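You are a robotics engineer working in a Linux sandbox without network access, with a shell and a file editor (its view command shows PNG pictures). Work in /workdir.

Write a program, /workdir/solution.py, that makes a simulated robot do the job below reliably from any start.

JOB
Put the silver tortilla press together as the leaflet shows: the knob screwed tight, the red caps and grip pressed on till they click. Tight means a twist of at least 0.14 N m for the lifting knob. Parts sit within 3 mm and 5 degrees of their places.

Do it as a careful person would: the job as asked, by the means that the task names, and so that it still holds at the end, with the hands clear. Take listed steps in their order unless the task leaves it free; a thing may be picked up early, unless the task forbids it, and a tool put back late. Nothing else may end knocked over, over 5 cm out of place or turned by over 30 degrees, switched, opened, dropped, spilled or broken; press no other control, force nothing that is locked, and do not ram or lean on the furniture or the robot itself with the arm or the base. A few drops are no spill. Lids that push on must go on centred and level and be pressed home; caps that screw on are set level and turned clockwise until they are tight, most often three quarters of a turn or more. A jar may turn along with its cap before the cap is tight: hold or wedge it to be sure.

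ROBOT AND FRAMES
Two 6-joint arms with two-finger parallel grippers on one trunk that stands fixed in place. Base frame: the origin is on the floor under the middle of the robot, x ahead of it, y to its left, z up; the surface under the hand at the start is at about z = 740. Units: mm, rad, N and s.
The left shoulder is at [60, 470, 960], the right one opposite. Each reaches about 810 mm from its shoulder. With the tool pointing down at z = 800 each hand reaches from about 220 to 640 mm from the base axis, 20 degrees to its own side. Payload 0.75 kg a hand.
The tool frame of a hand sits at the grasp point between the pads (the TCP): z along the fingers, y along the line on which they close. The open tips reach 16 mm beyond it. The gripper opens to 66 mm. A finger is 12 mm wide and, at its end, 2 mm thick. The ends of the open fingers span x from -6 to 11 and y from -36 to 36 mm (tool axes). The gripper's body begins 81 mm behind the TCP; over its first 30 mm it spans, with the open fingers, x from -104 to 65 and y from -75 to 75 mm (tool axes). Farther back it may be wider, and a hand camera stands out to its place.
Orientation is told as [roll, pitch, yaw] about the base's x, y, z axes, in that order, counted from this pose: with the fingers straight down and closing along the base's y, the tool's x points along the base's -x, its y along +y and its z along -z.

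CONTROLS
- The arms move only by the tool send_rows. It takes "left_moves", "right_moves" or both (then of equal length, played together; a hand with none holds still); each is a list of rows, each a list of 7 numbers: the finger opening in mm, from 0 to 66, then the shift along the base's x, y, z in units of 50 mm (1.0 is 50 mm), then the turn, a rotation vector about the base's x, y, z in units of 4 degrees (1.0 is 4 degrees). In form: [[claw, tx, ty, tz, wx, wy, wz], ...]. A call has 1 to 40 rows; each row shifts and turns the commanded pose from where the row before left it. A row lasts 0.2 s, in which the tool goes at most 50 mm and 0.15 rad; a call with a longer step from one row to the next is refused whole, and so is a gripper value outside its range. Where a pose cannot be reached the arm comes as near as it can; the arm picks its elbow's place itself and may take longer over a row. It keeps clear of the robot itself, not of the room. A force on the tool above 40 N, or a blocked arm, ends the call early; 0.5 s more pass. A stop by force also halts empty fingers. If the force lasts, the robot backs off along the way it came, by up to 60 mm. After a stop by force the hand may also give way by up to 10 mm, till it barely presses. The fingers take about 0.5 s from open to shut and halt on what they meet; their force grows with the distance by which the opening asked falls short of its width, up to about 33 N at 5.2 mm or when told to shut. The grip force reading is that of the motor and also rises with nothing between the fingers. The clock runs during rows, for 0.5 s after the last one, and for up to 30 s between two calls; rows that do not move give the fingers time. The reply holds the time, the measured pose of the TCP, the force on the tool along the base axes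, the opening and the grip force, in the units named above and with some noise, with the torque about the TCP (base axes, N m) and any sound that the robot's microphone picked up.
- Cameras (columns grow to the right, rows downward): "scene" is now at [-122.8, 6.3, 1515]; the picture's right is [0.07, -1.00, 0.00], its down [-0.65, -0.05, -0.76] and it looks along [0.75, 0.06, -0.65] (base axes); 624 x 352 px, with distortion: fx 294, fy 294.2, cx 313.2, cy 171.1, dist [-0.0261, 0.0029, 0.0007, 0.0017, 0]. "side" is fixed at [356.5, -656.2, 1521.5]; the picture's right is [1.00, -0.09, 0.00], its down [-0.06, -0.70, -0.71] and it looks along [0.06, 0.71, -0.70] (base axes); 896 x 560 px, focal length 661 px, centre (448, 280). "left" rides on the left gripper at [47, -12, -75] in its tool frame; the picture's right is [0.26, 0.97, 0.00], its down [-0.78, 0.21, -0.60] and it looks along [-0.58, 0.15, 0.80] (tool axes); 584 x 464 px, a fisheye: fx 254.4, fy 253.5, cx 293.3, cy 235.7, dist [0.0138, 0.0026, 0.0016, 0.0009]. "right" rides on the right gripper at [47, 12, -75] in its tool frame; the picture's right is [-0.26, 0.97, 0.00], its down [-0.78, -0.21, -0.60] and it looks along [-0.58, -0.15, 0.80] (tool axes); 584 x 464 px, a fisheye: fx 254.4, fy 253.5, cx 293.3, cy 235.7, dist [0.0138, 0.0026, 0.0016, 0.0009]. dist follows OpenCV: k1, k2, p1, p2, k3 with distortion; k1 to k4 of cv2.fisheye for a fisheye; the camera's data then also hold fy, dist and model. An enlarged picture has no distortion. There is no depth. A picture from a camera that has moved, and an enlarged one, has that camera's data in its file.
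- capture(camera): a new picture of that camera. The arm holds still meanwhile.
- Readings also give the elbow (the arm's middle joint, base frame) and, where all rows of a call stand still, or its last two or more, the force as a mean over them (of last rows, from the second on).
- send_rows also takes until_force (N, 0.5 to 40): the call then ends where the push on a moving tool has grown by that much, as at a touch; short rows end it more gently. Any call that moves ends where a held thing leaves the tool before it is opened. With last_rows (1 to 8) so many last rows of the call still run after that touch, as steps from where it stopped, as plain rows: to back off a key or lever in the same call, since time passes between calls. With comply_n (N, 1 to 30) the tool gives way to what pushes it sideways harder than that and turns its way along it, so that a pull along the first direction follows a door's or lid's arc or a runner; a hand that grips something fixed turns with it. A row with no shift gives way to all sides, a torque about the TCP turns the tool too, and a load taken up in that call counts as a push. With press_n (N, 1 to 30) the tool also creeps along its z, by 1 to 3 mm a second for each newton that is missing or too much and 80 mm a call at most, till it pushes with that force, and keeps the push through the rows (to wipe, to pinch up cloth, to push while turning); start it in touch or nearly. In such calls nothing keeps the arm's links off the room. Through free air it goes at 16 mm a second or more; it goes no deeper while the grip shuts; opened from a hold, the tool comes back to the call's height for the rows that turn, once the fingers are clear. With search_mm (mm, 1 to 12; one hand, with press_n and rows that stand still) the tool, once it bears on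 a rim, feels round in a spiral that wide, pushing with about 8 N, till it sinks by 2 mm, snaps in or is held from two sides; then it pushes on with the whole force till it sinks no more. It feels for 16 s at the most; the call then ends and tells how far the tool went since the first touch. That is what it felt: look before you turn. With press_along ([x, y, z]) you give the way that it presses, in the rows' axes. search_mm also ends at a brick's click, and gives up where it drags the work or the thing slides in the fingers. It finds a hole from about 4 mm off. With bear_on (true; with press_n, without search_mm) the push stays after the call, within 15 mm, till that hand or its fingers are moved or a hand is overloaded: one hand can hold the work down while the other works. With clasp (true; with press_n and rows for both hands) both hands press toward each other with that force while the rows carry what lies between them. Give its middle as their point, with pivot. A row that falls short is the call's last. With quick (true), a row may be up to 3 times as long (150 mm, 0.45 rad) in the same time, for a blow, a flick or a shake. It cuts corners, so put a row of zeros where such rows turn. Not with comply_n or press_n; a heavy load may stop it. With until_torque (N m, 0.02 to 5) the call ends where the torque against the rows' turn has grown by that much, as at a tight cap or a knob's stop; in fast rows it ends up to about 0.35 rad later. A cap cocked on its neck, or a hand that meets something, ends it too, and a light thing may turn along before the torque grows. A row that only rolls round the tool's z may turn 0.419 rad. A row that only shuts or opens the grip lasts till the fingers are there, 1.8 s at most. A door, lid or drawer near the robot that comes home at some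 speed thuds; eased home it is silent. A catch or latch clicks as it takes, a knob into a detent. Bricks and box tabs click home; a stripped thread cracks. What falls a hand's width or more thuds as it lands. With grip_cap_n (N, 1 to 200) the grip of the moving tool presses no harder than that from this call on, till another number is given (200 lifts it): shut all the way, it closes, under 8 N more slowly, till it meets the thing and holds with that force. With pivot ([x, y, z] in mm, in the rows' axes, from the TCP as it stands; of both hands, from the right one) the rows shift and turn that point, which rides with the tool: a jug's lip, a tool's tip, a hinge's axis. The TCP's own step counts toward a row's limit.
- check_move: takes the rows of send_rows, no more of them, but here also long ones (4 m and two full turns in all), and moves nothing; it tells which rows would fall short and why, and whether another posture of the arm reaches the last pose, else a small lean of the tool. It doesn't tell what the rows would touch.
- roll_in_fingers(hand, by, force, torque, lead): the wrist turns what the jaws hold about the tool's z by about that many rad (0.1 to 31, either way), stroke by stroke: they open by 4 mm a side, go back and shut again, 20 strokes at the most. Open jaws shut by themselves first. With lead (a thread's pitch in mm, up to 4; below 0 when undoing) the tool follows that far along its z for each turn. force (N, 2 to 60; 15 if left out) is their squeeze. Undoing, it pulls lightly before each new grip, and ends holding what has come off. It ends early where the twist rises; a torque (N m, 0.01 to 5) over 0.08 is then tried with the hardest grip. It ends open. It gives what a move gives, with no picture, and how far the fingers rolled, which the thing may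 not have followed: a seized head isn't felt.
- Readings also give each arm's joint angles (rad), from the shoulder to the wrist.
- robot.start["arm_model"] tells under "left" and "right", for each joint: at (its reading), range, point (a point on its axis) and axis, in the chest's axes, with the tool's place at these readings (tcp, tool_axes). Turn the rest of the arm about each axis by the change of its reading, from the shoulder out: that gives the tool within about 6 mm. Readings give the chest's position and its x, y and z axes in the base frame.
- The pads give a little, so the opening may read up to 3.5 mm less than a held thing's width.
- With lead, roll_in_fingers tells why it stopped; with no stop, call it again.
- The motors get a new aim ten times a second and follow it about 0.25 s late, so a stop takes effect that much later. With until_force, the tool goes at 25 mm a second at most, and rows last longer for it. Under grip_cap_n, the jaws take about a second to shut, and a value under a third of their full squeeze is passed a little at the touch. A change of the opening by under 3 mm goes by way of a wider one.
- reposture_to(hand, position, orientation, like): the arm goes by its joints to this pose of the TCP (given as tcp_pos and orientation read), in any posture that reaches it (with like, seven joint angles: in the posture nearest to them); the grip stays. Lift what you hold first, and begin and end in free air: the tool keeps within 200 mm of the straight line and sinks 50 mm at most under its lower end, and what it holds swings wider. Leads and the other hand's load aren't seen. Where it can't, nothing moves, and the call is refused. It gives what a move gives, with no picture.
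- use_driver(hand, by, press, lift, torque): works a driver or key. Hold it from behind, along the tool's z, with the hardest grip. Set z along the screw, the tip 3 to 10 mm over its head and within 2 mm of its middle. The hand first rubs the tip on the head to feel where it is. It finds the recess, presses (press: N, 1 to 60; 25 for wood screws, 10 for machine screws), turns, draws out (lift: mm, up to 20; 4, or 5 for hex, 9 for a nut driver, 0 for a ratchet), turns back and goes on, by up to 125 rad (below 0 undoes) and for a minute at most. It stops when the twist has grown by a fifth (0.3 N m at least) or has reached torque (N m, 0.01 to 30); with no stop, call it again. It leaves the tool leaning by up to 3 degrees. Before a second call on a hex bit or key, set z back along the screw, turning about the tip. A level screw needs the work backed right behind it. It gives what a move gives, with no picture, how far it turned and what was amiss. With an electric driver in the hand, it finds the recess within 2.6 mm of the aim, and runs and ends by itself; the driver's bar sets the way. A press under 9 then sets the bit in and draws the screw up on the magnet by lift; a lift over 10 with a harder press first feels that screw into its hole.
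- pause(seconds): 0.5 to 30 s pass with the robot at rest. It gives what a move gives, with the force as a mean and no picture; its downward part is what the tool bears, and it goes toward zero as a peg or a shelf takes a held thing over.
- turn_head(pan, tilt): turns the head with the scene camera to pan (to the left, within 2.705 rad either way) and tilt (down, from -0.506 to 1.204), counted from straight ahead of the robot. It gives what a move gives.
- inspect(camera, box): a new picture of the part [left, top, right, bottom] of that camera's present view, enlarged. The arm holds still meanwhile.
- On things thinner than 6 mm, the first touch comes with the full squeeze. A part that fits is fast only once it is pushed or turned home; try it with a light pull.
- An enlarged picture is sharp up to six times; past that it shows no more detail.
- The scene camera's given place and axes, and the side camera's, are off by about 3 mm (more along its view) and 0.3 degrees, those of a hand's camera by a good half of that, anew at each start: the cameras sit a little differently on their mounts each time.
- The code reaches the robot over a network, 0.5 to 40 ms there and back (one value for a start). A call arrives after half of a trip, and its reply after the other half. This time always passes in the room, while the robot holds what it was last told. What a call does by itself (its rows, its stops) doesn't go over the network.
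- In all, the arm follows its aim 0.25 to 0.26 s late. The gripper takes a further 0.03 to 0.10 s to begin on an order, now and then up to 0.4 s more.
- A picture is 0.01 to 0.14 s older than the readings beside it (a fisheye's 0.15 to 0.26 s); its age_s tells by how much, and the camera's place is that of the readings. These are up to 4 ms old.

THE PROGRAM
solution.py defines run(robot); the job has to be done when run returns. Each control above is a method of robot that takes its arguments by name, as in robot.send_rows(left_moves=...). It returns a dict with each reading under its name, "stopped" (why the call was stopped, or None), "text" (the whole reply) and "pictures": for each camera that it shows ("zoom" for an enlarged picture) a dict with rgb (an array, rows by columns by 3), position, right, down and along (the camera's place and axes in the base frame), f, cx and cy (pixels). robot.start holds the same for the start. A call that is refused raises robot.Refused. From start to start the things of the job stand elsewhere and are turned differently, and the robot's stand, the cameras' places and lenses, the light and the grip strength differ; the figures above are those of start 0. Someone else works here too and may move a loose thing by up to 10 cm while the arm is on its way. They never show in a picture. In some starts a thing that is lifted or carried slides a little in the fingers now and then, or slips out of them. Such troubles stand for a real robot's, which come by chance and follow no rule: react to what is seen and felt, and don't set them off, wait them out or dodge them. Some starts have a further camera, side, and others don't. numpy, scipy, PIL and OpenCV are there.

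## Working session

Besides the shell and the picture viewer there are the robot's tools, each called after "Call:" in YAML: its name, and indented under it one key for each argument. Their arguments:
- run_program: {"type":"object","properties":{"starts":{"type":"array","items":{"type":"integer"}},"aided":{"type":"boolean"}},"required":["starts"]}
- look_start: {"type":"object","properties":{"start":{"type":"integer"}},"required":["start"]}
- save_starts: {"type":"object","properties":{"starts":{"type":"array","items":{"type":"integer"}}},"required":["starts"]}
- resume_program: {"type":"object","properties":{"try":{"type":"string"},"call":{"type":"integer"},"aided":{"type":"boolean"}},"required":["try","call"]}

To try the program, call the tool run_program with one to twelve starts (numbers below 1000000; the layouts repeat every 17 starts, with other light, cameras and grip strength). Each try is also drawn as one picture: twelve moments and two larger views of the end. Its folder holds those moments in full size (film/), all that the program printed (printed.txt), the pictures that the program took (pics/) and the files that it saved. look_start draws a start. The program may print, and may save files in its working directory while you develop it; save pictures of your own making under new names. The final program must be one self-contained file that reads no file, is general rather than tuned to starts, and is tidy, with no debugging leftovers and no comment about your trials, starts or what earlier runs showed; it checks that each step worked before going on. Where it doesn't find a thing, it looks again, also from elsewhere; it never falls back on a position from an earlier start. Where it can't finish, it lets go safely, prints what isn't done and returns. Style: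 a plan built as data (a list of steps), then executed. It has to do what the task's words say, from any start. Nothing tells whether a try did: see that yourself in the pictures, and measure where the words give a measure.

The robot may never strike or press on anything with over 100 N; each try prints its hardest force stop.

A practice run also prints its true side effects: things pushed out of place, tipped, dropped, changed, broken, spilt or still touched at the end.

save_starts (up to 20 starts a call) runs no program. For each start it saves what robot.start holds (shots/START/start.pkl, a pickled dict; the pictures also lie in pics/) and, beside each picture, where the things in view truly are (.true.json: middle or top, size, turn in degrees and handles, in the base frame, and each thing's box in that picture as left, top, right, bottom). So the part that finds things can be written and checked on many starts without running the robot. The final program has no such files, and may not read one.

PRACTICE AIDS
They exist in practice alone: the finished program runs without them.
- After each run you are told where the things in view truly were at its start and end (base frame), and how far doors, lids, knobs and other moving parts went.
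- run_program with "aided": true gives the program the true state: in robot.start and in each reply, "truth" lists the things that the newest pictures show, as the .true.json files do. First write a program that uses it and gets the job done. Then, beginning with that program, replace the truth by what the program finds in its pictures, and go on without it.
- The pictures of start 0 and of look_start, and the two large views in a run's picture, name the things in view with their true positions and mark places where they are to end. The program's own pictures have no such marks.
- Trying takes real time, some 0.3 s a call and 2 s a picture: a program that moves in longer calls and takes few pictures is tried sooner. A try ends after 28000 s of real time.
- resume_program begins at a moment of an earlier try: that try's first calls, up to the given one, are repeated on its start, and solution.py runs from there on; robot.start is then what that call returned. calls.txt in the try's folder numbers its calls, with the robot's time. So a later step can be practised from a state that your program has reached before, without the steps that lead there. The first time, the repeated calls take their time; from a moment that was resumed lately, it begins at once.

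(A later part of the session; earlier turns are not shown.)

```bash
cd /workdir; cat src/k_steps.py
```

```text
PECKS = [(0, 0), (0, 0), (1.7, 0), (-1.7, 0), (0, 1.7), (0, -1.7), (2.2, 2.2), (-2.2, -2.2), (2.2, -2.2), (-2.2, 2.2)]
SOFT_GRIP, FIRM_GRIP, FULL_GRIP, TIGHT = 15, 23, 200, 0.24


def misfit(part):
    """How far a seated part's middle is from its place (mm) and how far it is turned (degrees)."""
    off = inv(part.seat.T) @ part.T
    turned = np.arccos(min(off[2, 2], 1.0)) if part.kind.round else norm(rotvec(off[:3, :3]))
    return norm(apply(off, part.solid.centre) - part.solid.centre), np.degrees(turned)


class Fitting:
    """A held part on its way into its seat. Places are those of its tip, in the seat's axes."""

    def __init__(self, job, seat, hold):
        self.job, self.seat, self.hold, self.hand = job, seat, hold, hold.hand
        self.part, self.on, self.eyes = hold.hand.held, job.seated(seat.on), [hold.hand]

    @property
    def frame(self):
        return self.on.world @ self.seat.T @ pose(None, self.seat.tip)

    def tool(self, place, roll=0.0):
        tip = pose(None, self.seat.tip)
        return self.frame @ pose(rot(Y * np.radians(-roll)), place) @ inv(tip) @ self.hold.turn @ inv(self.part.T)

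    def error(self, point=None):
        """Where the tip, or another point of the part, is from where it belongs."""
        point = self.seat.tip if point is None else point
        return apply(inv(self.on.world @ self.seat.T) @ self.part.world @ inv(self.hold.turn), point) - point

    def look(self, span=NEAR):
        look(self.eyes, [self.part, self.job.base], span)

    def steer(self, place, roll=0.0, within=0.8):
        self.hand.slide(self.tool(place, roll), step=6.0, within=within, point=apply(self.part.T, self.seat.tip))
        self.note()

    def push(self, place, roll=0.0):
        self.hand.slide(self.tool(place, roll), step=2.5, touching=True)
        self.note()

    def note(self):
        self.hand.way_out = (self.seat.mouth + 15 - self.error()[2]) * self.frame[:3, 2]

    def come_in(self):
        """Brings the part before its seat, and the other hand to back the work or to watch it."""
        seat, other, helper, base = self.seat, self.hand.other, self.hold.helper, self.job.base
        self.hand.go(self.tool(seat.hover * Z))
        if helper is not None:
            take(other, self.on, helper)
        else:
            sweep = [as_spheres(self.part.points(self.tool(d * Z) @ self.part.T), 1.0) for d in (0, seat.hover)]
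            busy, nearest = (self.hold.spheres, 170) if seat is LOWER_SEAT else (np.vstack([self.hold.spheres] + sweep), 85)
            side = base.world[:3, :3] @ seat.view + 0.6 * unit((other.chain.shoulder - base.middle) * Y)
            T = None if seat is KNOB_SEAT else lookout(other, apply(base.world, seat.spot), side, busy, nearest)
            if T is None:
                return self.look(LOST)
            other.go(T, 10.0)
        self.eyes.append(other)
        self.look(LOST)

    def enter_fork(self):
        """A knuckle fits its fork too closely to drop in: it goes in rolled, feels for one ear and is set straight."""
        roll = 7.0 if self.part.kind is LEVER else 5.0
        first = min((1, -1), key=lambda k: self.hand.chain.stretch(self.tool(30 * Z, k * roll)))
        for k, aside in ((first, 0), (first, 2), (-first, 0)):
            self.steer(((4 + aside) * k, 0, 35), k * roll, 1.5)
            self.look()
            self.steer(((4 + aside) * k, 0, 29), k * roll)
            for x, z, share in ((4 + aside, 20.5, 1), (-6, 16.5, 1), (-4, 12, 0.7)):
                self.push((x * k, 0, z), k * roll * share)
            self.look()
            if self.error()[2] < 19.5:
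                return self.push(6 * Z)
            self.push(35 * Z)
        raise Trouble(f'the {self.part.name} does not go between the ears')

    def set_down(self, height):
        """Floats the part just over its seat, corrects, and lowers it."""
        for _ in range(3):
            self.look()
            self.hand.slide(self.tool(height * Z), step=5.0, within=0.7, point=PINCH)
            self.push(-4 * Z)
            self.look()
            if max(norm(self.error(p) * (1, 1, 0.5)) for p in (self.seat.tip, self.part.solid.centre)) < 1.7:
                break
            self.push(height * Z)
        self.push(-4 * Z)

    def insert(self, depth):
        """Slides the part in along its axis to within that depth of home; where it sticks, it is tried a little aside."""
        self.steer((self.seat.mouth + 6) * Z, within=1.2)
        self.look()
        for aside in PECKS:
            self.steer((*aside, min(self.error()[2] + 4, self.seat.mouth + 3)), within=0.7)
            goal = self.error()[2]
            while self.error()[2] - goal < 5.5 and goal > depth - 7:
                goal = max(self.error()[2] - 10, depth - 7)
                self.push((*aside, goal))
            self.look()
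            if self.error()[2] < depth:
                return
        raise Trouble(f'the {self.part.name} does not slide home')

    def squeeze(self, force):
        """The two hands push the part and the work together, or pull them apart."""
        hands, axis = (self.hand, self.hand.other), self.frame[:3, 2]
        hands[0].exert, hands[1].exert = -force * axis, force * axis
        rows = [hand.rows([hand.aim] * 2) for hand in hands]
        rows = [r + r[-1:] * (max(map(len, rows)) - len(r)) for r in rows]
        reply = self.job.robot.send_rows(**{hand.side + '_moves': r for hand, r in zip(hands, rows)})
        for hand in hands:
            hand.read(reply)
            if reply['stopped']:
                hand.rest()
        return not reply['stopped']

    def click(self):
        """Presses harder and harder till the part clicks; without a click, a light pull has to show that it is fast."""
        for force in range(3, 31, 3):
            if self.hand.clicked or not self.squeeze(force):
                break
        if not self.hand.clicked:
            self.squeeze(-7)
        self.squeeze(0)
        self.look()
        if self.error()[2] > (3.5 if self.hand.clicked else 2.0):
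            raise Trouble(f'the {self.part.name} does not click')

    def leave(self):
        """Lets the part go in its seat and looks at it."""
        self.part.attach(self.on, inv(self.on.world) @ self.part.world @ inv(self.hold.turn))
        self.part.seat = self.seat
        for hand in self.eyes:
            if hand.grasp is not None:
                hand.let_go()
        look(self.eyes, [self.job.base], FAR)


def bring(job, seat):
    fitting = Fitting(job, seat, job.fetch(seat))
    fitting.hand.clicked = False
    fitting.come_in()
    return fitting


def haul_base(job, haul, drift):
    """Draws the base along; drift: that of the room when the haul was planned."""
    base, hand, room = job.base, haul.hold.hand, job.room
    hand.other.go_home()
    take(hand, base, haul.hold)
    own(hand, base, haul.hold)
    base.seat, lift = BASE_SEAT, (5.5 if haul.raised else 2.0) * Z
    poses = [shifted(T, room.drift - drift) for T in haul.poses]
    hand.exert = lift
    if haul.raised:
        hand.slide(haul.stance(poses[0]) @ haul.hold.T, step=4.0, within=3.0)
    for i in range(2, len(poses), 4):
        hand.exert, hand.wring = lift + 0.8 * vec(haul.force[i].real, haul.force[i].imag, 0), 0.8 * haul.wring[i]
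        hand.slide(*[haul.stance(T) @ haul.hold.T for T in poses[i - 1:i + 3]], touching=True)
    hand.exert, hand.wring = 0 * Z, 0.0
    hand.slide(room.standing(poses[-1]) @ haul.hold.T, step=4.0, touching=True)
    base.attach(None, room.standing(base.world))
    hand.let_go()


def lifters_of(job, *without):
    """The hands that can get at the upper plate once the small parts and the given ones are out of the way."""
    bare = job.obstacles(*job.small([]), *without)
    return {hand for hand, _ in picks_of(job.hands, job.upper, bare) or slides_of(job.hands, job.upper, bare)}


def bring_near(job, seat):
    """Clears the front of the bench and draws the base there, where both hands reach all round it."""
    base, upper, hands = job.base, job.upper, job.hands
    for _ in range(7):
        lifters, fixtures, job.station = lifters_of(job), job.fixtures(), None
        if lifters and station_cost(hands, base.T, fixtures, lifters, 0.8) < 20:
            job.station = base.T
            job.clear(job.zone())
            job.park(upper, job.zone(), ready=True)
            job.station = None
            return
        best, hauls, stays = np.inf, [], [] if lifters else [(inv(upper.T), upper.solid)]
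        for cost, T in stations(hands, base, fixtures, stays, lifters or lifters_of(job, base) or hands):
            found = plan_hauls(hands, base, T, fixtures + stays)
            if found and cost + sum(haul.cost for haul in found) < best:
                best, hauls, job.station = cost + sum(haul.cost for haul in found), found, T
        if not hauls:
            break
        drift, zone = job.room.drift, job.zone()
        for haul in hauls:
            zone += [shadow(base.points(a), base.points(b)) for a, b in zip(haul.poses[::4], haul.poses[4::4])]
            zone += [shadow(haul.spheres[haul.spheres[:, 2] - haul.spheres[:, 3] < 800])]
        for part in job.small([]):
            job.park(part, zone)
        for part in [upper] * bool(lifters) + [p for p in job.loose() if p.kind is PIN]:
            job.park(part, zone, ready=True)
        job.clear(zone, but=upper)
        haul_base(job, hauls[0], drift)
        job.survey()
    raise Trouble('the base cannot be brought to where both hands reach it')


def lay(job, seat):
    """Lays a plate or the lever in its place."""
    if job.seated(seat) is None:
        fitting = bring(job, seat)
        if seat is LOWER_SEAT:
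            fitting.steer(12 * Z, within=1.5)
        else:
            fitting.enter_fork()
        fitting.set_down(7.0 if seat is LOWER_SEAT else 3.5)
        fitting.leave()
    centre(job, seat, 2.5)


def centre(job, seat, within=1.5):
    """Shifts a seated plate or lever within its play till it lies in the middle of its place."""
    part = job.seated(seat)
    for _ in range(3):
        shift, turned = misfit(part)
        if shift < within and turned < 3:
            return
        grasps = part.kind.hauls if part.kind is LEVER else part.kind.grasps
        hold = cheapest(all_holds(job.hands, grasps, part.kind, part.world, 8 * Z, job.obstacles(),
                                  play=15.0, roll=0.3, reach=LAY_REACH + 15, spare=0.4).values())
        if hold is None:
            break
        hand = hold.hand
        hand.other.go_home()
        take(hand, part, hold)
        own(hand, part, hold)
        part.seat, hand.exert = seat, part.kind.weight * Z
        fitting = Fitting(job, seat, hold)
        fitting.set_down(7.0 if seat is LOWER_SEAT else 2.0)
        fitting.leave()
    if misfit(part)[0] > 2.7 or misfit(part)[1] > 4:
        raise Trouble(f'the {part.name} does not lie true')


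def slip_in(job, seat):
    """Slides a pin through its hinge, or the knob onto its stud."""
    if job.seated(seat) is None:
        fitting = bring(job, seat)
        fitting.insert(2.5 if seat.kind is PIN else 8.0)
        fitting.leave()


def press_on(job, seat):
    """Presses a cap or the grip on till it clicks, while the other hand holds the pin or the lever against it."""
    if job.seated(seat) is None:
        fitting = bring(job, seat)
        fitting.insert(8.0 if seat.kind is CAP else 20.0)
        fitting.click()
        fitting.leave()


def twist_home(hand):
    """Turns on in small steps with a firm grip; tells whether the twist rose to the tight one."""
    hand.grip(0, grip_cap_n=FIRM_GRIP)
    twists = [0.0]
    for _ in range(30):
        angle = hand.chain.sign * hand.aim[5] + 0.02
        if angle > 3.0:
            break
        hand.roll(angle, 0.02)
        twists.append(hand.twist)
        if np.mean(twists[-2:]) > TIGHT:
            return True
    return False


def screw_tight(job, seat):
    """Turns the knob stroke by stroke, the wrist's axis on the knob's, till it is tight."""
    knob = job.seated(seat)
    hold = cheapest(job.goals(seat).values())
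    if hold is None:
        raise Trouble('no hand reaches the knob')
    hand = hold.hand
    hand.other.go_home()
    hand.claw = 46.0
    hand.go(back(knob.world @ hold.T, 18))
    seen = []
    for angle in (0.54, -2.6):
        hand.roll(angle, 0.3)
        look([hand], [job.base], FAR)
        seen.append(hand.T @ inv(hand.now) @ knob.world)
    axis, hand.tool.T = unit(seen[0][:3, 2] + seen[1][:3, 2]), np.eye(4)
    point = np.mean([apply(T @ hold.T, PINCH[2] * Z) for T in seen], 0)
    R = tool_frame(-axis, hand.T[:3, 1])
    try:
        for stroke in range(16):
            depth = 2 + min(0.8 * stroke, max(knob.T[2, 3] - STUD[2], 0))
            hand.slide(pose(R, point + (PINCH[2] - depth) * axis), step=5.0, within=0.8, point=PINCH)
            hand.relax()
            hand.pinch(hold.grasp, grip_cap_n=SOFT_GRIP)
            hand.exert = -3 * axis
            if not hand.roll(2.5, 0.14, until_torque=0.12) and twist_home(hand):
                break
            hand.exert = 0 * axis
            hand.grip(44)
            hand.roll(-2.6, 0.3)
        else:
            raise Trouble('the knob does not get tight')
    finally:
        hand.relax()
        hand.grip(44, grip_cap_n=FULL_GRIP)
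    hand.let_go()
    look([hand], [job.base], FAR)
    if misfit(knob)[0] > 3.0:
        raise Trouble('the knob has not gone down on its stud')


def check(job, seat):
    """Looks the finished press over."""
    job.glance(job.base)
    for seat in (UPPER_SEAT, LEVER_SEAT):
        centre(job, seat)


PLAN = [
    ('set the base where both hands reach it', bring_near, BASE_SEAT),
    ('lay the lower plate on the base', lay, LOWER_SEAT),
    ('lay the upper plate between the low ears', lay, UPPER_SEAT),
    ('push a pin through the hinge', slip_in, HINGE_PIN),
    ('press a cap on the hinge pin', press_on, HINGE_CAP),
    ('set the knob on its stud', slip_in, KNOB_SEAT),
    ('screw the knob tight', screw_tight, KNOB_SEAT),
    ('centre the upper plate', centre, UPPER_SEAT),
    ('lay the lever between the tall ears', lay, LEVER_SEAT),
    ('push a pin through the lever', slip_in, PIVOT_PIN),
    ('press a cap on the lever pin', press_on, PIVOT_CAP),
    ('press the grip on the lever', press_on, GRIP_SEAT),
    ('look the press over', check, BASE_SEAT),
]


def carry_through(job, step, seat, fresh):
    """Does a step, after trouble again from a new survey; gives the last trouble if it cannot be done."""
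    for attempt in range(7):
        try:
            if attempt or fresh:
                job.survey()
            return step(job, seat)
        except (Trouble, job.robot.Refused) as trouble:
            reason = str(trouble)
            job.recover()
    return reason


def run(robot):
    job = Job(robot)
    for i, (name, step, seat) in enumerate(PLAN):
        reason = carry_through(job, step, seat, fresh=i == 0)
        if reason is not None:
            print(f'Could not {name}: {reason}.')
            print('Not done: ' + '; '.join(name for name, _, _ in PLAN[i:]) + '.')
            return
    job.recover()
    print('The tortilla press is put together.')
```

```bash
cd /workdir; cat src/k_geom.py src/k_cam.py src/k_solid.py src/k_fit.py
```

```text
from contextlib import suppress
from functools import cache

import cv2
import numpy as np
from scipy.spatial import ConvexHull
from scipy.spatial.distance import cdist
from scipy.spatial.transform import Rotation

X, Y, Z = np.eye(3)
DOWN = np.diag([-1.0, 1.0, -1.0])


def vec(*a):
    return np.array(a, float)


def unit(v):
    v = np.asarray(v, float)
    return v / (np.linalg.norm(v, axis=-1, keepdims=True) + 1e-12)


def norm(v):
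    return float(np.linalg.norm(v))


def rot(w):
    x, y, z = w
    a = (x * x + y * y + z * z) ** 0.5
    if a < 1e-12:
        return np.eye(3)
    k = np.array([[0, -z, y], [z, 0, -x], [-y, x, 0]]) / a
    return np.eye(3) + np.sin(a) * k + (1 - np.cos(a)) * k @ k


def rotvec(R):
    return Rotation.from_matrix(R).as_rotvec()


def pose(R=None, p=(0, 0, 0)):
    T = np.eye(4)
    if R is not None:
        T[:3, :3] = R
    T[:3, 3] = p
    return T


def inv(T):
    return pose(T[:3, :3].T, -T[:3, :3].T @ T[:3, 3])


def apply(T, p):
    return np.asarray(p, float) @ T[:3, :3].T + T[:3, 3]


def shifted(T, d):
    return pose(T[:3, :3], T[:3, 3] + d)


def back(T, distance):
    return shifted(T, -distance * T[:3, 2])


def between(A, B, share):
    return pose(rot(share * rotvec(B[:3, :3] @ A[:3, :3].T)) @ A[:3, :3], A[:3, 3] + share * (B[:3, 3] - A[:3, 3]))


def tool_frame(z, y):
    z = unit(z)
    y = unit(y - (y @ z) * z)
    return np.column_stack([np.cross(y, z), y, z])


def wrap(a):
    return (a + np.pi) % (2 * np.pi) - np.pi
class View:
    """A picture with its camera: projects points of the base frame and casts rays."""

    def __init__(self, pic):
        self.rgb = pic['rgb']
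        self.height, self.width = self.rgb.shape[:2]
        u, _, vt = np.linalg.svd(np.column_stack([pic['right'], pic['down'], pic['along']]))
        self.T = pose(u @ vt, pic['position'])
        self.f = vec(pic['f'], pic.get('fy', pic['f']))
        self.c = vec(pic['cx'], pic['cy']) - 0.5
        self.model = pic.get('model') if pic.get('dist') is not None else None
        self.dist = np.array(pic['dist'], float) if self.model else None
        self.levels = {}

    def level(self, n, tone='any'):
        """The picture halved n times, as colours with the dark tones spread or as the strength of one tone."""
        if (n, tone) not in self.levels:
            if n:
                image = cv2.pyrDown(self.level(n - 1, tone))
            elif tone == 'red':
                c = self.level(0)
                image = 1.5 * np.clip(c[..., 0] - np.maximum(c[..., 1], c[..., 2]), 0, 90)
            elif tone == 'dark':
                image = -1.5 * self.level(0).max(-1)
            else:
                image = 16 * np.sqrt(cv2.GaussianBlur(self.rgb.astype(np.float32), (0, 0), 0.8) + 8)
            self.levels[n, tone] = image
        return self.levels[n, tone]

    def edge_maps(self, n, tone):
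        """For sixteen directions of an edge's normal, how much each pixel of a level looks like such an edge."""
        if ('edges', n, tone) not in self.levels:
            image = self.level(n, tone)
            gx, gy = (np.atleast_3d(cv2.Sobel(image, -1, k, 1 - k) / 8) for k in (1, 0))
            slopes = [np.cos(a) * gx + np.sin(a) * gy for a in np.arange(16, dtype=np.float32) * np.float32(np.pi / 8)]
            sizes = [np.linalg.norm(g, axis=-1) for g in slopes[:8]]
            maps = []
            for k, slope in enumerate(slopes):
                clean = np.maximum(sizes[k % 8] - 1.2 * sizes[(k + 4) % 8], 0) ** 2
                clean *= tone == 'any' or slope[..., 0] < 0
                edge = clean / (clean + (25.0 if tone == 'any' else 100.0))
                maps.append(cv2.GaussianBlur(edge, (0, 0), 0.8) - 0.8 * cv2.GaussianBlur(edge, (0, 0), 5))
            self.levels['edges', n, tone] = np.array(maps)
        return self.levels['edges', n, tone]

    def pixels(self, q):
        """Pixels of points given in the camera's frame."""
        if self.model == 'fisheye':
            r = np.hypot(q[..., 0], q[..., 1]) + 1e-9
            t = np.arctan2(r, q[..., 2])
            k, t2 = self.dist, t * t
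            xy = q[..., :2] * (t * (1 + t2 * (k[0] + t2 * (k[1] + t2 * (k[2] + t2 * k[3])))) / r)[..., None]
        else:
            xy = q[..., :2] / np.maximum(q[..., 2:], 1e-3)
            if self.model:
                k1, k2, p1, p2, k3 = self.dist
                x, y = xy[..., 0], xy[..., 1]
                r2 = np.minimum(x * x + y * y, 4.0)
                g = 1 + r2 * (k1 + r2 * (k2 + r2 * k3))
                xy = np.stack([x * g + 2 * p1 * x * y + p2 * (r2 + 2 * x * x),
                               y * g + p1 * (r2 + 2 * y * y) + 2 * p2 * x * y], -1)
        return xy * self.f + self.c

    def project(self, p):
        return self.pixels(apply(inv(self.T), p))

    def rays(self, uv):
        xy = (np.asarray(uv, float) - self.c) / self.f
        if self.model == 'fisheye':
            td = np.linalg.norm(xy, axis=-1, keepdims=True) + 1e-9
            k, t = self.dist, td
            for _ in range(6):
                t2 = t * t
                t = td / (1 + t2 * (k[0] + t2 * (k[1] + t2 * (k[2] + t2 * k[3]))))
            q = np.concatenate([xy / td * np.sin(t), np.cos(t)], -1)
        else:
            q = np.concatenate([xy, np.ones(xy.shape[:-1] + (1,))], -1)
            for _ in range(6 if self.model else 0):
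                q[..., :2] += xy - (self.pixels(q) - self.c) / self.f
        return unit(q) @ self.T[:3, :3].T

    def on_level(self, uv, z):
        d = self.rays(uv)
        return self.T[:3, 3] + d * ((z - self.T[2, 3]) / d[..., 2])[..., None]

    def inside(self, uv, margin=0):
        lit = self.model != 'fisheye' or np.linalg.norm(uv - self.c, axis=-1) < self.width / 2 - 6 - margin
        return lit & (uv >= margin).all(-1) & (uv <= vec(self.width, self.height) - 1 - margin).all(-1)

    def sample(self, image, uv):
        uv = uv.astype(np.float32)
        return cv2.remap(image, uv[..., 0], uv[..., 1], cv2.INTER_LINEAR, borderMode=cv2.BORDER_REPLICATE)
def across(a):
    u = unit(np.cross(a, X if abs(a[0]) < 0.8 else Y))
    return u, np.cross(a, u)


class Solid:
    """A part as a union of convex hulls and turned pieces, with the edges that a camera sees of it."""

    def __init__(self, step, tone='any'):
        self.step, self.tone = step, tone
        self.hulls, self.rods, self.cones, self.rows = [], [], [], []

    def _edge(self, p, t, n1, n2, fillet, inner):
        """inner: weight of the edge where it is not on the outline."""
        tail = np.tile([fillet, inner], (len(p), 1))
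        self.rows.append(np.hstack([p] + [np.broadcast_to(a, p.shape) for a in (t, n1, n2)] + [tail]))

    def hull(self, points, fillet=0.0, inner=1.0):
        h = ConvexHull(points)
        eq = h.equations
        self.hulls.append(eq[np.sort(np.unique(eq.round(3) + 0.0, axis=0, return_index=True)[1])])
        seen = {}
        for i, around in enumerate(h.neighbors):
            for j in around:
                if eq[i, :3] @ eq[j, :3] < 0.995:
                    pair = sorted((eq[i, :3], eq[j, :3]), key=lambda n: n @ (1.0, 0.37, 0.11))
                    seen[tuple(sorted(set(h.simplices[i]) & set(h.simplices[j])))] = pair
        for (a, b), (n1, n2) in sorted(seen.items()):
            a, b = h.points[a], h.points[b]
            n = int(norm(b - a) / self.step + 0.63)
            if n:
                self._edge(a + np.outer((np.arange(n) + 0.5) / n, b - a), unit(b - a), n1, n2, fillet, inner)
        return self

    def box(self, xs, ys, zs, fillet=0.0, inner=1.0, T=np.eye(4)):
        return self.hull(apply(T, [(x, y, z) for x in xs for y in ys for z in zs]), fillet, inner)

    def prism(self, xs, outline, fillet=0.0, inner=1.0, T=np.eye(4)):
        return self.hull(apply(T, [(x, y, z) for x in xs for y, z in outline]), fillet, inner)

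    def _circle(self, axis, r):
        u, v = across(axis)
        n = max(14, int(2 * np.pi * r / self.step + 0.37))
        a = (np.arange(n)[:, None] + 0.31) * 2 * np.pi / n
        return np.cos(a) * u + np.sin(a) * v, np.cos(a) * v - np.sin(a) * u

    def turned(self, origin, axis, profile):
        """profile: (height, radius, fillet, inner) of each corner, in rising height."""
        origin = np.array(origin, float)
        line = [(profile[0][0], 0.0)] + [c[:2] for c in profile] + [(profile[-1][0], 0.0)]
        normals = [unit([a[1] - b[1], b[0] - a[0]]) for a, b in zip(line, line[1:])]
        for i, (h, r, fillet, inner) in enumerate(profile):
            out, along = self._circle(axis, r)
            n1, n2 = (n[0] * axis + n[1] * out for n in normals[i:i + 2])
            self._edge(origin + h * axis + r * out, along, n1, n2, fillet, inner)
        for a, b in zip(profile, profile[1:]):
            if b[0] > a[0]:
                self.rods.append([*origin, *axis, a[0], b[0], min(a[1], b[1]) - 0.25 * max(a[2], b[2])])
                self.cones.append((origin, axis, a, b))
        return self

    def rod(self, origin, axis, heights, r, fillet=0.0, inner=1.0):
        return self.turned(origin, axis, [(h, r, fillet, inner) for h in heights])

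    def ring(self, centre, normal, r, inner=1.0):
        """A circle drawn on a face, such as the mouth of a hole."""
        out, along = self._circle(normal, r)
        self._edge(centre + r * out, along, normal, normal, 0.0, inner)
        return self

    def done(self):
        """Packs the pieces and drops the edges that are buried or lie flush in the union."""
        most = max([len(h) for h in self.hulls] + [1])
        self.planes = np.array([np.vstack([h] + [h[:1]] * (most - len(h))) for h in self.hulls]).reshape(-1, most, 4)
        self.rods = np.array(self.rods).reshape(-1, 9)
        self.every = rows = np.vstack(self.rows)
        p, t, n1, n2 = (rows[:, i:i + 3] for i in (0, 3, 6, 9))
        mark = (n1 * n2).sum(1) > 0.9999
        probes = [p + 0.4 * n + 1.2 * np.cross(n, t) * np.sign((np.cross(n, t) * m).sum(1))[:, None]
                  for n, m in ((n1, n2), (n2, n1))]
        flush = np.any([self.depth(q - 0.8 * n) > 0 for q, n in zip(probes, (n1, n2))], 0)
        buried = self.depth(p + 0.5 * unit(n1 + n2)) > 0
        self.keep = ~buried & (mark | ~flush)
        self.edges = rows[self.keep]
        self.low, self.high = p.min(0), p.max(0)
        self.centre = (self.low + self.high) / 2
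        self.radius = np.linalg.norm(p - self.centre, axis=1).max()
        return self

    def _radial(self, p):
        d = p[:, None] - self.rods[:, :3]
        h = (d * self.rods[:, 3:6]).sum(-1)
        return h, d - h[..., None] * self.rods[:, 3:6]

    def depth(self, p):
        """How deep the points lie in the part; outside, minus about their distance from it."""
        inside = [-(np.einsum('hkc,nc->nhk', self.planes[..., :3], p) + self.planes[..., 3]).max(-1)]
        h, out = self._radial(p)
        inside.append(np.minimum(np.minimum(h - self.rods[:, 6], self.rods[:, 7] - h),
                                 self.rods[:, 8] - np.linalg.norm(out, axis=-1)))
        return np.hstack(inside).max(1)

    def hides(self, p, eye, shrink=0.45):
        """Whether the part lies between each point and the eye."""
        hidden = np.zeros(len(p), bool)
        if len(self.planes):
            flat = self.planes.reshape(-1, 4)
            a = (p @ flat[:, :3].T + flat[:, 3] + shrink).reshape(len(p), *self.planes.shape[:2])
            b = self.planes[..., :3] @ eye + self.planes[..., 3] + shrink
            t = a / (a - b + 1e-9)
            enter = np.where(a > 0, np.where(b > 0, 2.0, t), 0.0).max(-1)
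            leave = np.where((a <= 0) & (b > 0), t, 1.0).min(-1)
            hidden |= (enter < leave).any(1)
        if len(self.rods):
            h, out = self._radial(p)
            h1, out1 = self._radial(eye[None])
            d = out1 - out
            a, b = (d * d).sum(-1) + 1e-9, (d * out).sum(-1)
            root = b * b - a * ((out * out).sum(-1) - (self.rods[:, 8] - shrink) ** 2)
            span = np.sqrt(np.maximum(root, 0))
            t0, t1 = ((self.rods[:, k] + s - h) / (h1 - h + 1e-9) for k, s in ((6, shrink), (7, -shrink)))
            enter = np.maximum(np.maximum((-b - span) / a, np.minimum(t0, t1)), 0)
            leave = np.minimum(np.minimum((-b + span) / a, np.maximum(t0, t1)), 1)
            hidden |= (enter < leave).any(1)
        return hidden

    def outline(self, eye):
        """Edge points as seen from the eye, with tangents, weights and, on the outline, outward normals."""
        e = self.edges
        p, t, n1, n2, fillet = e[:, :3], e[:, 3:6], e[:, 6:9], e[:, 9:12], e[:, 12:13]
        look = unit(eye - p)
        f1, f2 = (n1 * look).sum(1), (n2 * look).sum(1)
        rim = (f1 * f2 < 0)[:, None]
        side = unit(np.cross(t, look))
        side *= np.sign((side * (n1 + n2)).sum(1))[:, None]
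        core = p - fillet * (n1 + n2) / (1.0 + (n1 * n2).sum(1))[:, None]
        found = [np.hstack([core + fillet * np.where(rim, side, unit(n1 + n2)), t, side * rim,
                            np.where(rim, 1.0, e[:, 13:]) * (np.maximum(f1, f2) > 0.08)[:, None]])]
        for origin, axis, a, b in self.cones:
            n = int((b[0] - a[0] - a[2] - b[2]) / self.step + 0.63)
            if n < 1:
                continue
            d = eye - origin
            flat = d - (d @ axis) * axis
            slope = (b[1] - a[1]) / (b[0] - a[0])
            c = (a[1] + slope * (d @ axis - a[0])) / (norm(flat) + 1e-9)
            h = a[0] + a[2] + (np.arange(n)[:, None] + 0.5) / n * (b[0] - a[0] - a[2] - b[2])
            u = unit(flat)
            w = vec(axis[1] * u[2] - axis[2] * u[1], axis[2] * u[0] - axis[0] * u[2], axis[0] * u[1] - axis[1] * u[0])
            for sign in (1, -1):
                out = c * u + sign * np.sqrt(max(1 - c * c, 0)) * w
                row = np.empty((n, 10))
                row[:, :3] = origin + h * axis + (a[1] + slope * (h - a[0])) * out
                row[:, 3:] = [*unit(axis + slope * out), *unit(out - slope * axis), abs(c) < 0.97]
                found.append(row)
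        return np.vstack(found)
class Frame:
    """A pose in its parent's frame, which a fit may change within a spread (mm and rad, its own axes)."""

    def __init__(self, T, spread=None, parent=None, solid=None):
        self.T, self.start, self.parent, self.solid = T.copy(), T.copy(), parent, solid
        self.spread = None if spread is None else np.repeat(spread, 6 // len(spread)).astype(float)
        self.score = self.count = 0.0

    @property
    def world(self):
        return self.T if self.parent is None else self.parent.world @ self.T

    def loose(self):
        above = [] if self.parent is None else self.parent.loose()
        return above + ([] if self.spread is None else [self])

    def moved(self):
        d = inv(self.start) @ self.T
        return np.r_[d[:3, 3], rotvec(d[:3, :3])]


def visible_edges(view, camera, body, blockers):
    """The body's edge points that the view shows: (points, tangents, outward normals, weights) in the camera."""
    eye = camera.world[:3, 3]
    T = body.world
    e = body.solid.outline(apply(inv(T), eye))
    M = inv(camera.world) @ T
    q = apply(M, e[:, :3])
    e = e[(e[:, 9] > 0) & (q[:, 2] > 8) & view.inside(view.pixels(q), 4)]
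    if body.solid.tone != 'any':
        e = e[np.abs(e[:, 6:9]).sum(1) + (e[:, 9] > 0.99) > 0]
    for other in [body] + [b for b in blockers if b is not body]:
        back = inv(other.world)
        if len(e):
            e = e[~other.solid.hides(apply(back @ T, e[:, :3]), apply(back, eye))]
    return apply(M, e[:, :3]), e[:, 3:6] @ M[:3, :3].T, e[:, 6:9] @ M[:3, :3].T, e[:, 9]


class Match:
    """Picture edges found across the edges of one body in one view."""

    def __init__(self, view, camera, body, blockers, reach):
        self.view, self.camera, self.body = view, camera, body
        q, t, out, self.weight = visible_edges(view, camera, body, blockers)
        self.local = apply(inv(body.world) @ camera.world, q)
        if not len(q):
            return
        self.uv = view.pixels(q)
        along = unit(view.pixels(q + 0.2 * t) - self.uv)
        self.normal = along[:, ::-1] * (1, -1)
        facing = np.sign(((view.pixels(q + 0.2 * out) - self.uv) * self.normal).sum(1))
        self.scale = view.f[0] / np.median(np.linalg.norm(q, axis=1))
        step = max(0.6, reach * self.scale / 9)
        level = int(np.clip(np.log2(step) + 0.3, 0, 3))
        s = np.arange(-24, 25) * step
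        image = view.level(level, body.solid.tone)
        centre = self.uv[:, None] + s[:, None] * self.normal[:, None]
        gap = max(1.5, step) * along[:, None]
        lanes = [view.sample(image, (centre + k * gap) / 2 ** level).reshape(len(q), len(s), -1) for k in (-1, 0, 1)]
        mean = sum(lanes) / 3
        slope = (mean[:, 2:] - mean[:, :-2]) / (2 * step / 2 ** level)
        g = np.linalg.norm(slope, axis=-1)
        crossing = np.linalg.norm(lanes[2] - lanes[0], axis=-1)[:, 1:-1] / (2 * max(1.5, step) / 2 ** level)
        clean = np.maximum(g - 1.2 * crossing, 0)
        if body.solid.tone != 'any':
            clean *= slope[..., 0] * facing[:, None] <= 0
        lo, mid, hi = g[:, :-2], g[:, 1:-1], g[:, 2:]
        peak = (mid > lo) & (mid >= hi)
        clean = clean[:, 1:-1] ** 2
        self.strength = peak * clean / (clean + 16.0)
        self.offset = s[2:-2] + step * np.clip(0.5 * (lo - hi) / np.minimum(lo - 2 * mid + hi, -1e-6), -0.5, 0.5)
        best = np.argsort(-self.strength, axis=1)[:, :10]
        self.strength, self.offset = (np.take_along_axis(a, best, 1) for a in (self.strength, self.offset))

    def pull(self, reach):
        """For each point, the pixels to its likely edge and the trust in them."""
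        q = apply(inv(self.camera.world) @ self.body.world, self.local)
        uv = self.view.pixels(q)
        gap = self.offset - ((uv - self.uv) * self.normal).sum(1)[:, None]
        sigma = max(reach * self.scale, 0.9)
        a = self.strength * np.exp(-0.5 * (gap / sigma) ** 2)
        total = a.sum(1) + 1e-9
        slope = np.stack([((self.view.pixels(q + 0.05 * e) - uv) * self.normal).sum(1) / 0.05 for e in (X, Y, Z)], 1)
        return (a * gap).sum(1) / total, self.weight * total / (total + 0.25), slope, sigma, a.max(1)

    def rows(self, slope, frames):
        p = apply(self.body.world, self.local)
        slope = slope @ self.camera.world[:3, :3].T
        J = np.zeros((len(p), 6 * len(frames)))
        for sign, chain in ((1, self.body.loose()), (-1, self.camera.loose())):
            for f in chain:
                T, i = f.world, 6 * frames.index(f)
                s = slope @ T[:3, :3]
                J[:, i:i + 6] += sign * np.hstack([s, np.cross(apply(inv(T), p), s)])
        return J


def adjust(matches, frames, reach):
    prior = np.concatenate([np.maximum(f.spread, 1e-5) for f in frames] + [[]]) ** -2.0
    for _ in range(4 if frames else 0):
        H = np.diag(prior)
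        g = -prior * np.concatenate([f.moved() for f in frames])
        for m in matches:
            gap, trust, slope, sigma, _ = m.pull(reach)
            J = m.rows(slope, frames)
            w = trust / (2.0 * sigma) ** 2
            H += (J.T * w) @ J
            g += (J.T * w) @ gap
        for f, d in zip(frames, 1.3 * np.linalg.solve(H, g).reshape(-1, 6)):
            f.T = f.T @ pose(rot(d[3:]), d[:3])


def loose_frames(shots, bodies):
    return list(dict.fromkeys(f for x in list(bodies) + [c for _, c in shots] for f in x.loose()))


def fit(shots, bodies, blockers=(), reach=6.0, finest=0.25):
    """Moves the loose frames till the bodies' edges lie on those of the (view, camera) shots; scores each body."""
    blockers = list(bodies) + list(blockers)
    while True:
        matches = [m for m in (Match(v, c, b, blockers, reach) for v, c in shots for b in bodies) if len(m.local)]
        adjust(matches, loose_frames(shots, bodies), reach)
        if reach <= finest:
            break
        reach = max(reach * 0.55, finest)
    for m in matches:
        m.count, m.hits = m.weight.sum(), m.weight @ m.pull(1.3 * reach)[4]
    for b in bodies:
        b.count = sum(m.count for m in matches if m.body is b)
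        b.score = sum(m.hits for m in matches if m.body is b) / (b.count + 3)
    return matches


def sweep_scores(view, camera, body, blockers, shifts, level, most=160):
    """How well the body's edges lie on the picture's for each of its shifts in the room."""
    q, t, out, weight = (a[::len(a) // most + 1] for a in visible_edges(view, camera, body, blockers))
    if len(q) < 8:
        return np.zeros(len(shifts))
    uv = view.pixels(q)
    normal = (view.pixels(q + 0.2 * t) - uv)[:, ::-1] * (1, -1)
    normal *= np.where(((view.pixels(q + 0.2 * out) - uv) * normal).sum(1) < 0, -1, 1)[:, None]
    way = np.rint(np.arctan2(normal[:, 1], normal[:, 0]) * 8 / np.pi).astype(int) % 16
    maps = view.edge_maps(level, body.solid.tone)
    uv = np.rint(view.pixels(q + (shifts @ camera.world[:3, :3])[:, None]) / 2 ** level).astype(int)
    u, v = np.clip(uv[..., 0], 0, maps.shape[2] - 1), np.clip(uv[..., 1], 0, maps.shape[1] - 1)
    return maps[way, v, u] @ weight / (weight.sum() + 3)


def grid(u, v, span, step):
    a = np.arange(-int(span / step + 0.5), int(span / step + 0.5) + 1) * step
    return (a[:, None, None] * u + a[None, :, None] * v).reshape(-1, 3)


def seek(view, camera, body, blockers, span, turns):
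    """Looks for the body within span mm of its pose and turned by one of the rotation vectors; gives the best match."""
    T, eye = body.world, Frame(camera.world)
    middle = apply(T, body.solid.centre)
    sight = middle - eye.T[:3, 3]
    scale = view.f[0] / max(norm(sight), 40)
    level = int(np.clip(np.log2(min(span / 10, body.solid.radius / 7) * scale) + 0.3, 0, 2))
    step = 1.4 * 2 ** level / scale
    deep = min(span / 2, 0.07 * norm(sight))
    depths = range(-2, 3) if span > 2.5 * deep else range(-1, 2)
    shifts = np.vstack([grid(*across(unit(sight)), span, step) + k * deep * unit(sight) for k in depths])
    blockers, found = [b for b in blockers if b is not body], []
    for w in turns:
        trial = Frame(pose(rot(w) @ T[:3, :3], middle + rot(w) @ (T[:3, 3] - middle)), solid=body.solid)
        scores = sweep_scores(view, eye, trial, blockers, shifts, level) - 0.02 * (shifts ** 2).sum(1) / span ** 2
        for _ in range(2):
            i = scores.argmax()
            found.append((scores[i], shifted(trial.T, shifts[i])))
            scores[np.linalg.norm(np.cross(shifts - shifts[i], unit(sight)), axis=1) < 3 * step] = -1
    best = None
    for _, T in sorted(found, key=lambda x: -x[0])[:3]:
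        centre = Frame(pose(None, apply(T, body.solid.centre)), (8.0, 0.06))
        for m in fit([(view, eye)], [Frame(inv(centre.T) @ T, parent=centre, solid=body.solid)], blockers, 1.5 * step, 0.4):
            if best is None or m.body.score > best.body.score:
                best = m
    return best


def track(shots, bodies, blockers, sought, span):
    """Like fit, from a poorer guess: some bodies are first sought within span mm in each picture by itself."""
    matches = []
    for view, camera in shots:
        for body in sought:
            turns = [a * Z for a in ((0, -0.06, 0.06) if body.solid.radius > 60 else (0,))]
            carried = camera.parent in body.loose()
            m = seek(view, camera, body, list(bodies) + list(blockers), 10.0 if carried else span, turns)
            if m is not None and m.body.score > 0.36 and m.count > 15:
                m.body, m.camera = body, camera
                matches.append(m)
    for reach in (span, span / 2, span / 4, 3.0, 1.5):
        adjust(matches, loose_frames(shots, bodies), reach)
    return fit(shots, bodies, blockers, 2.0)
```

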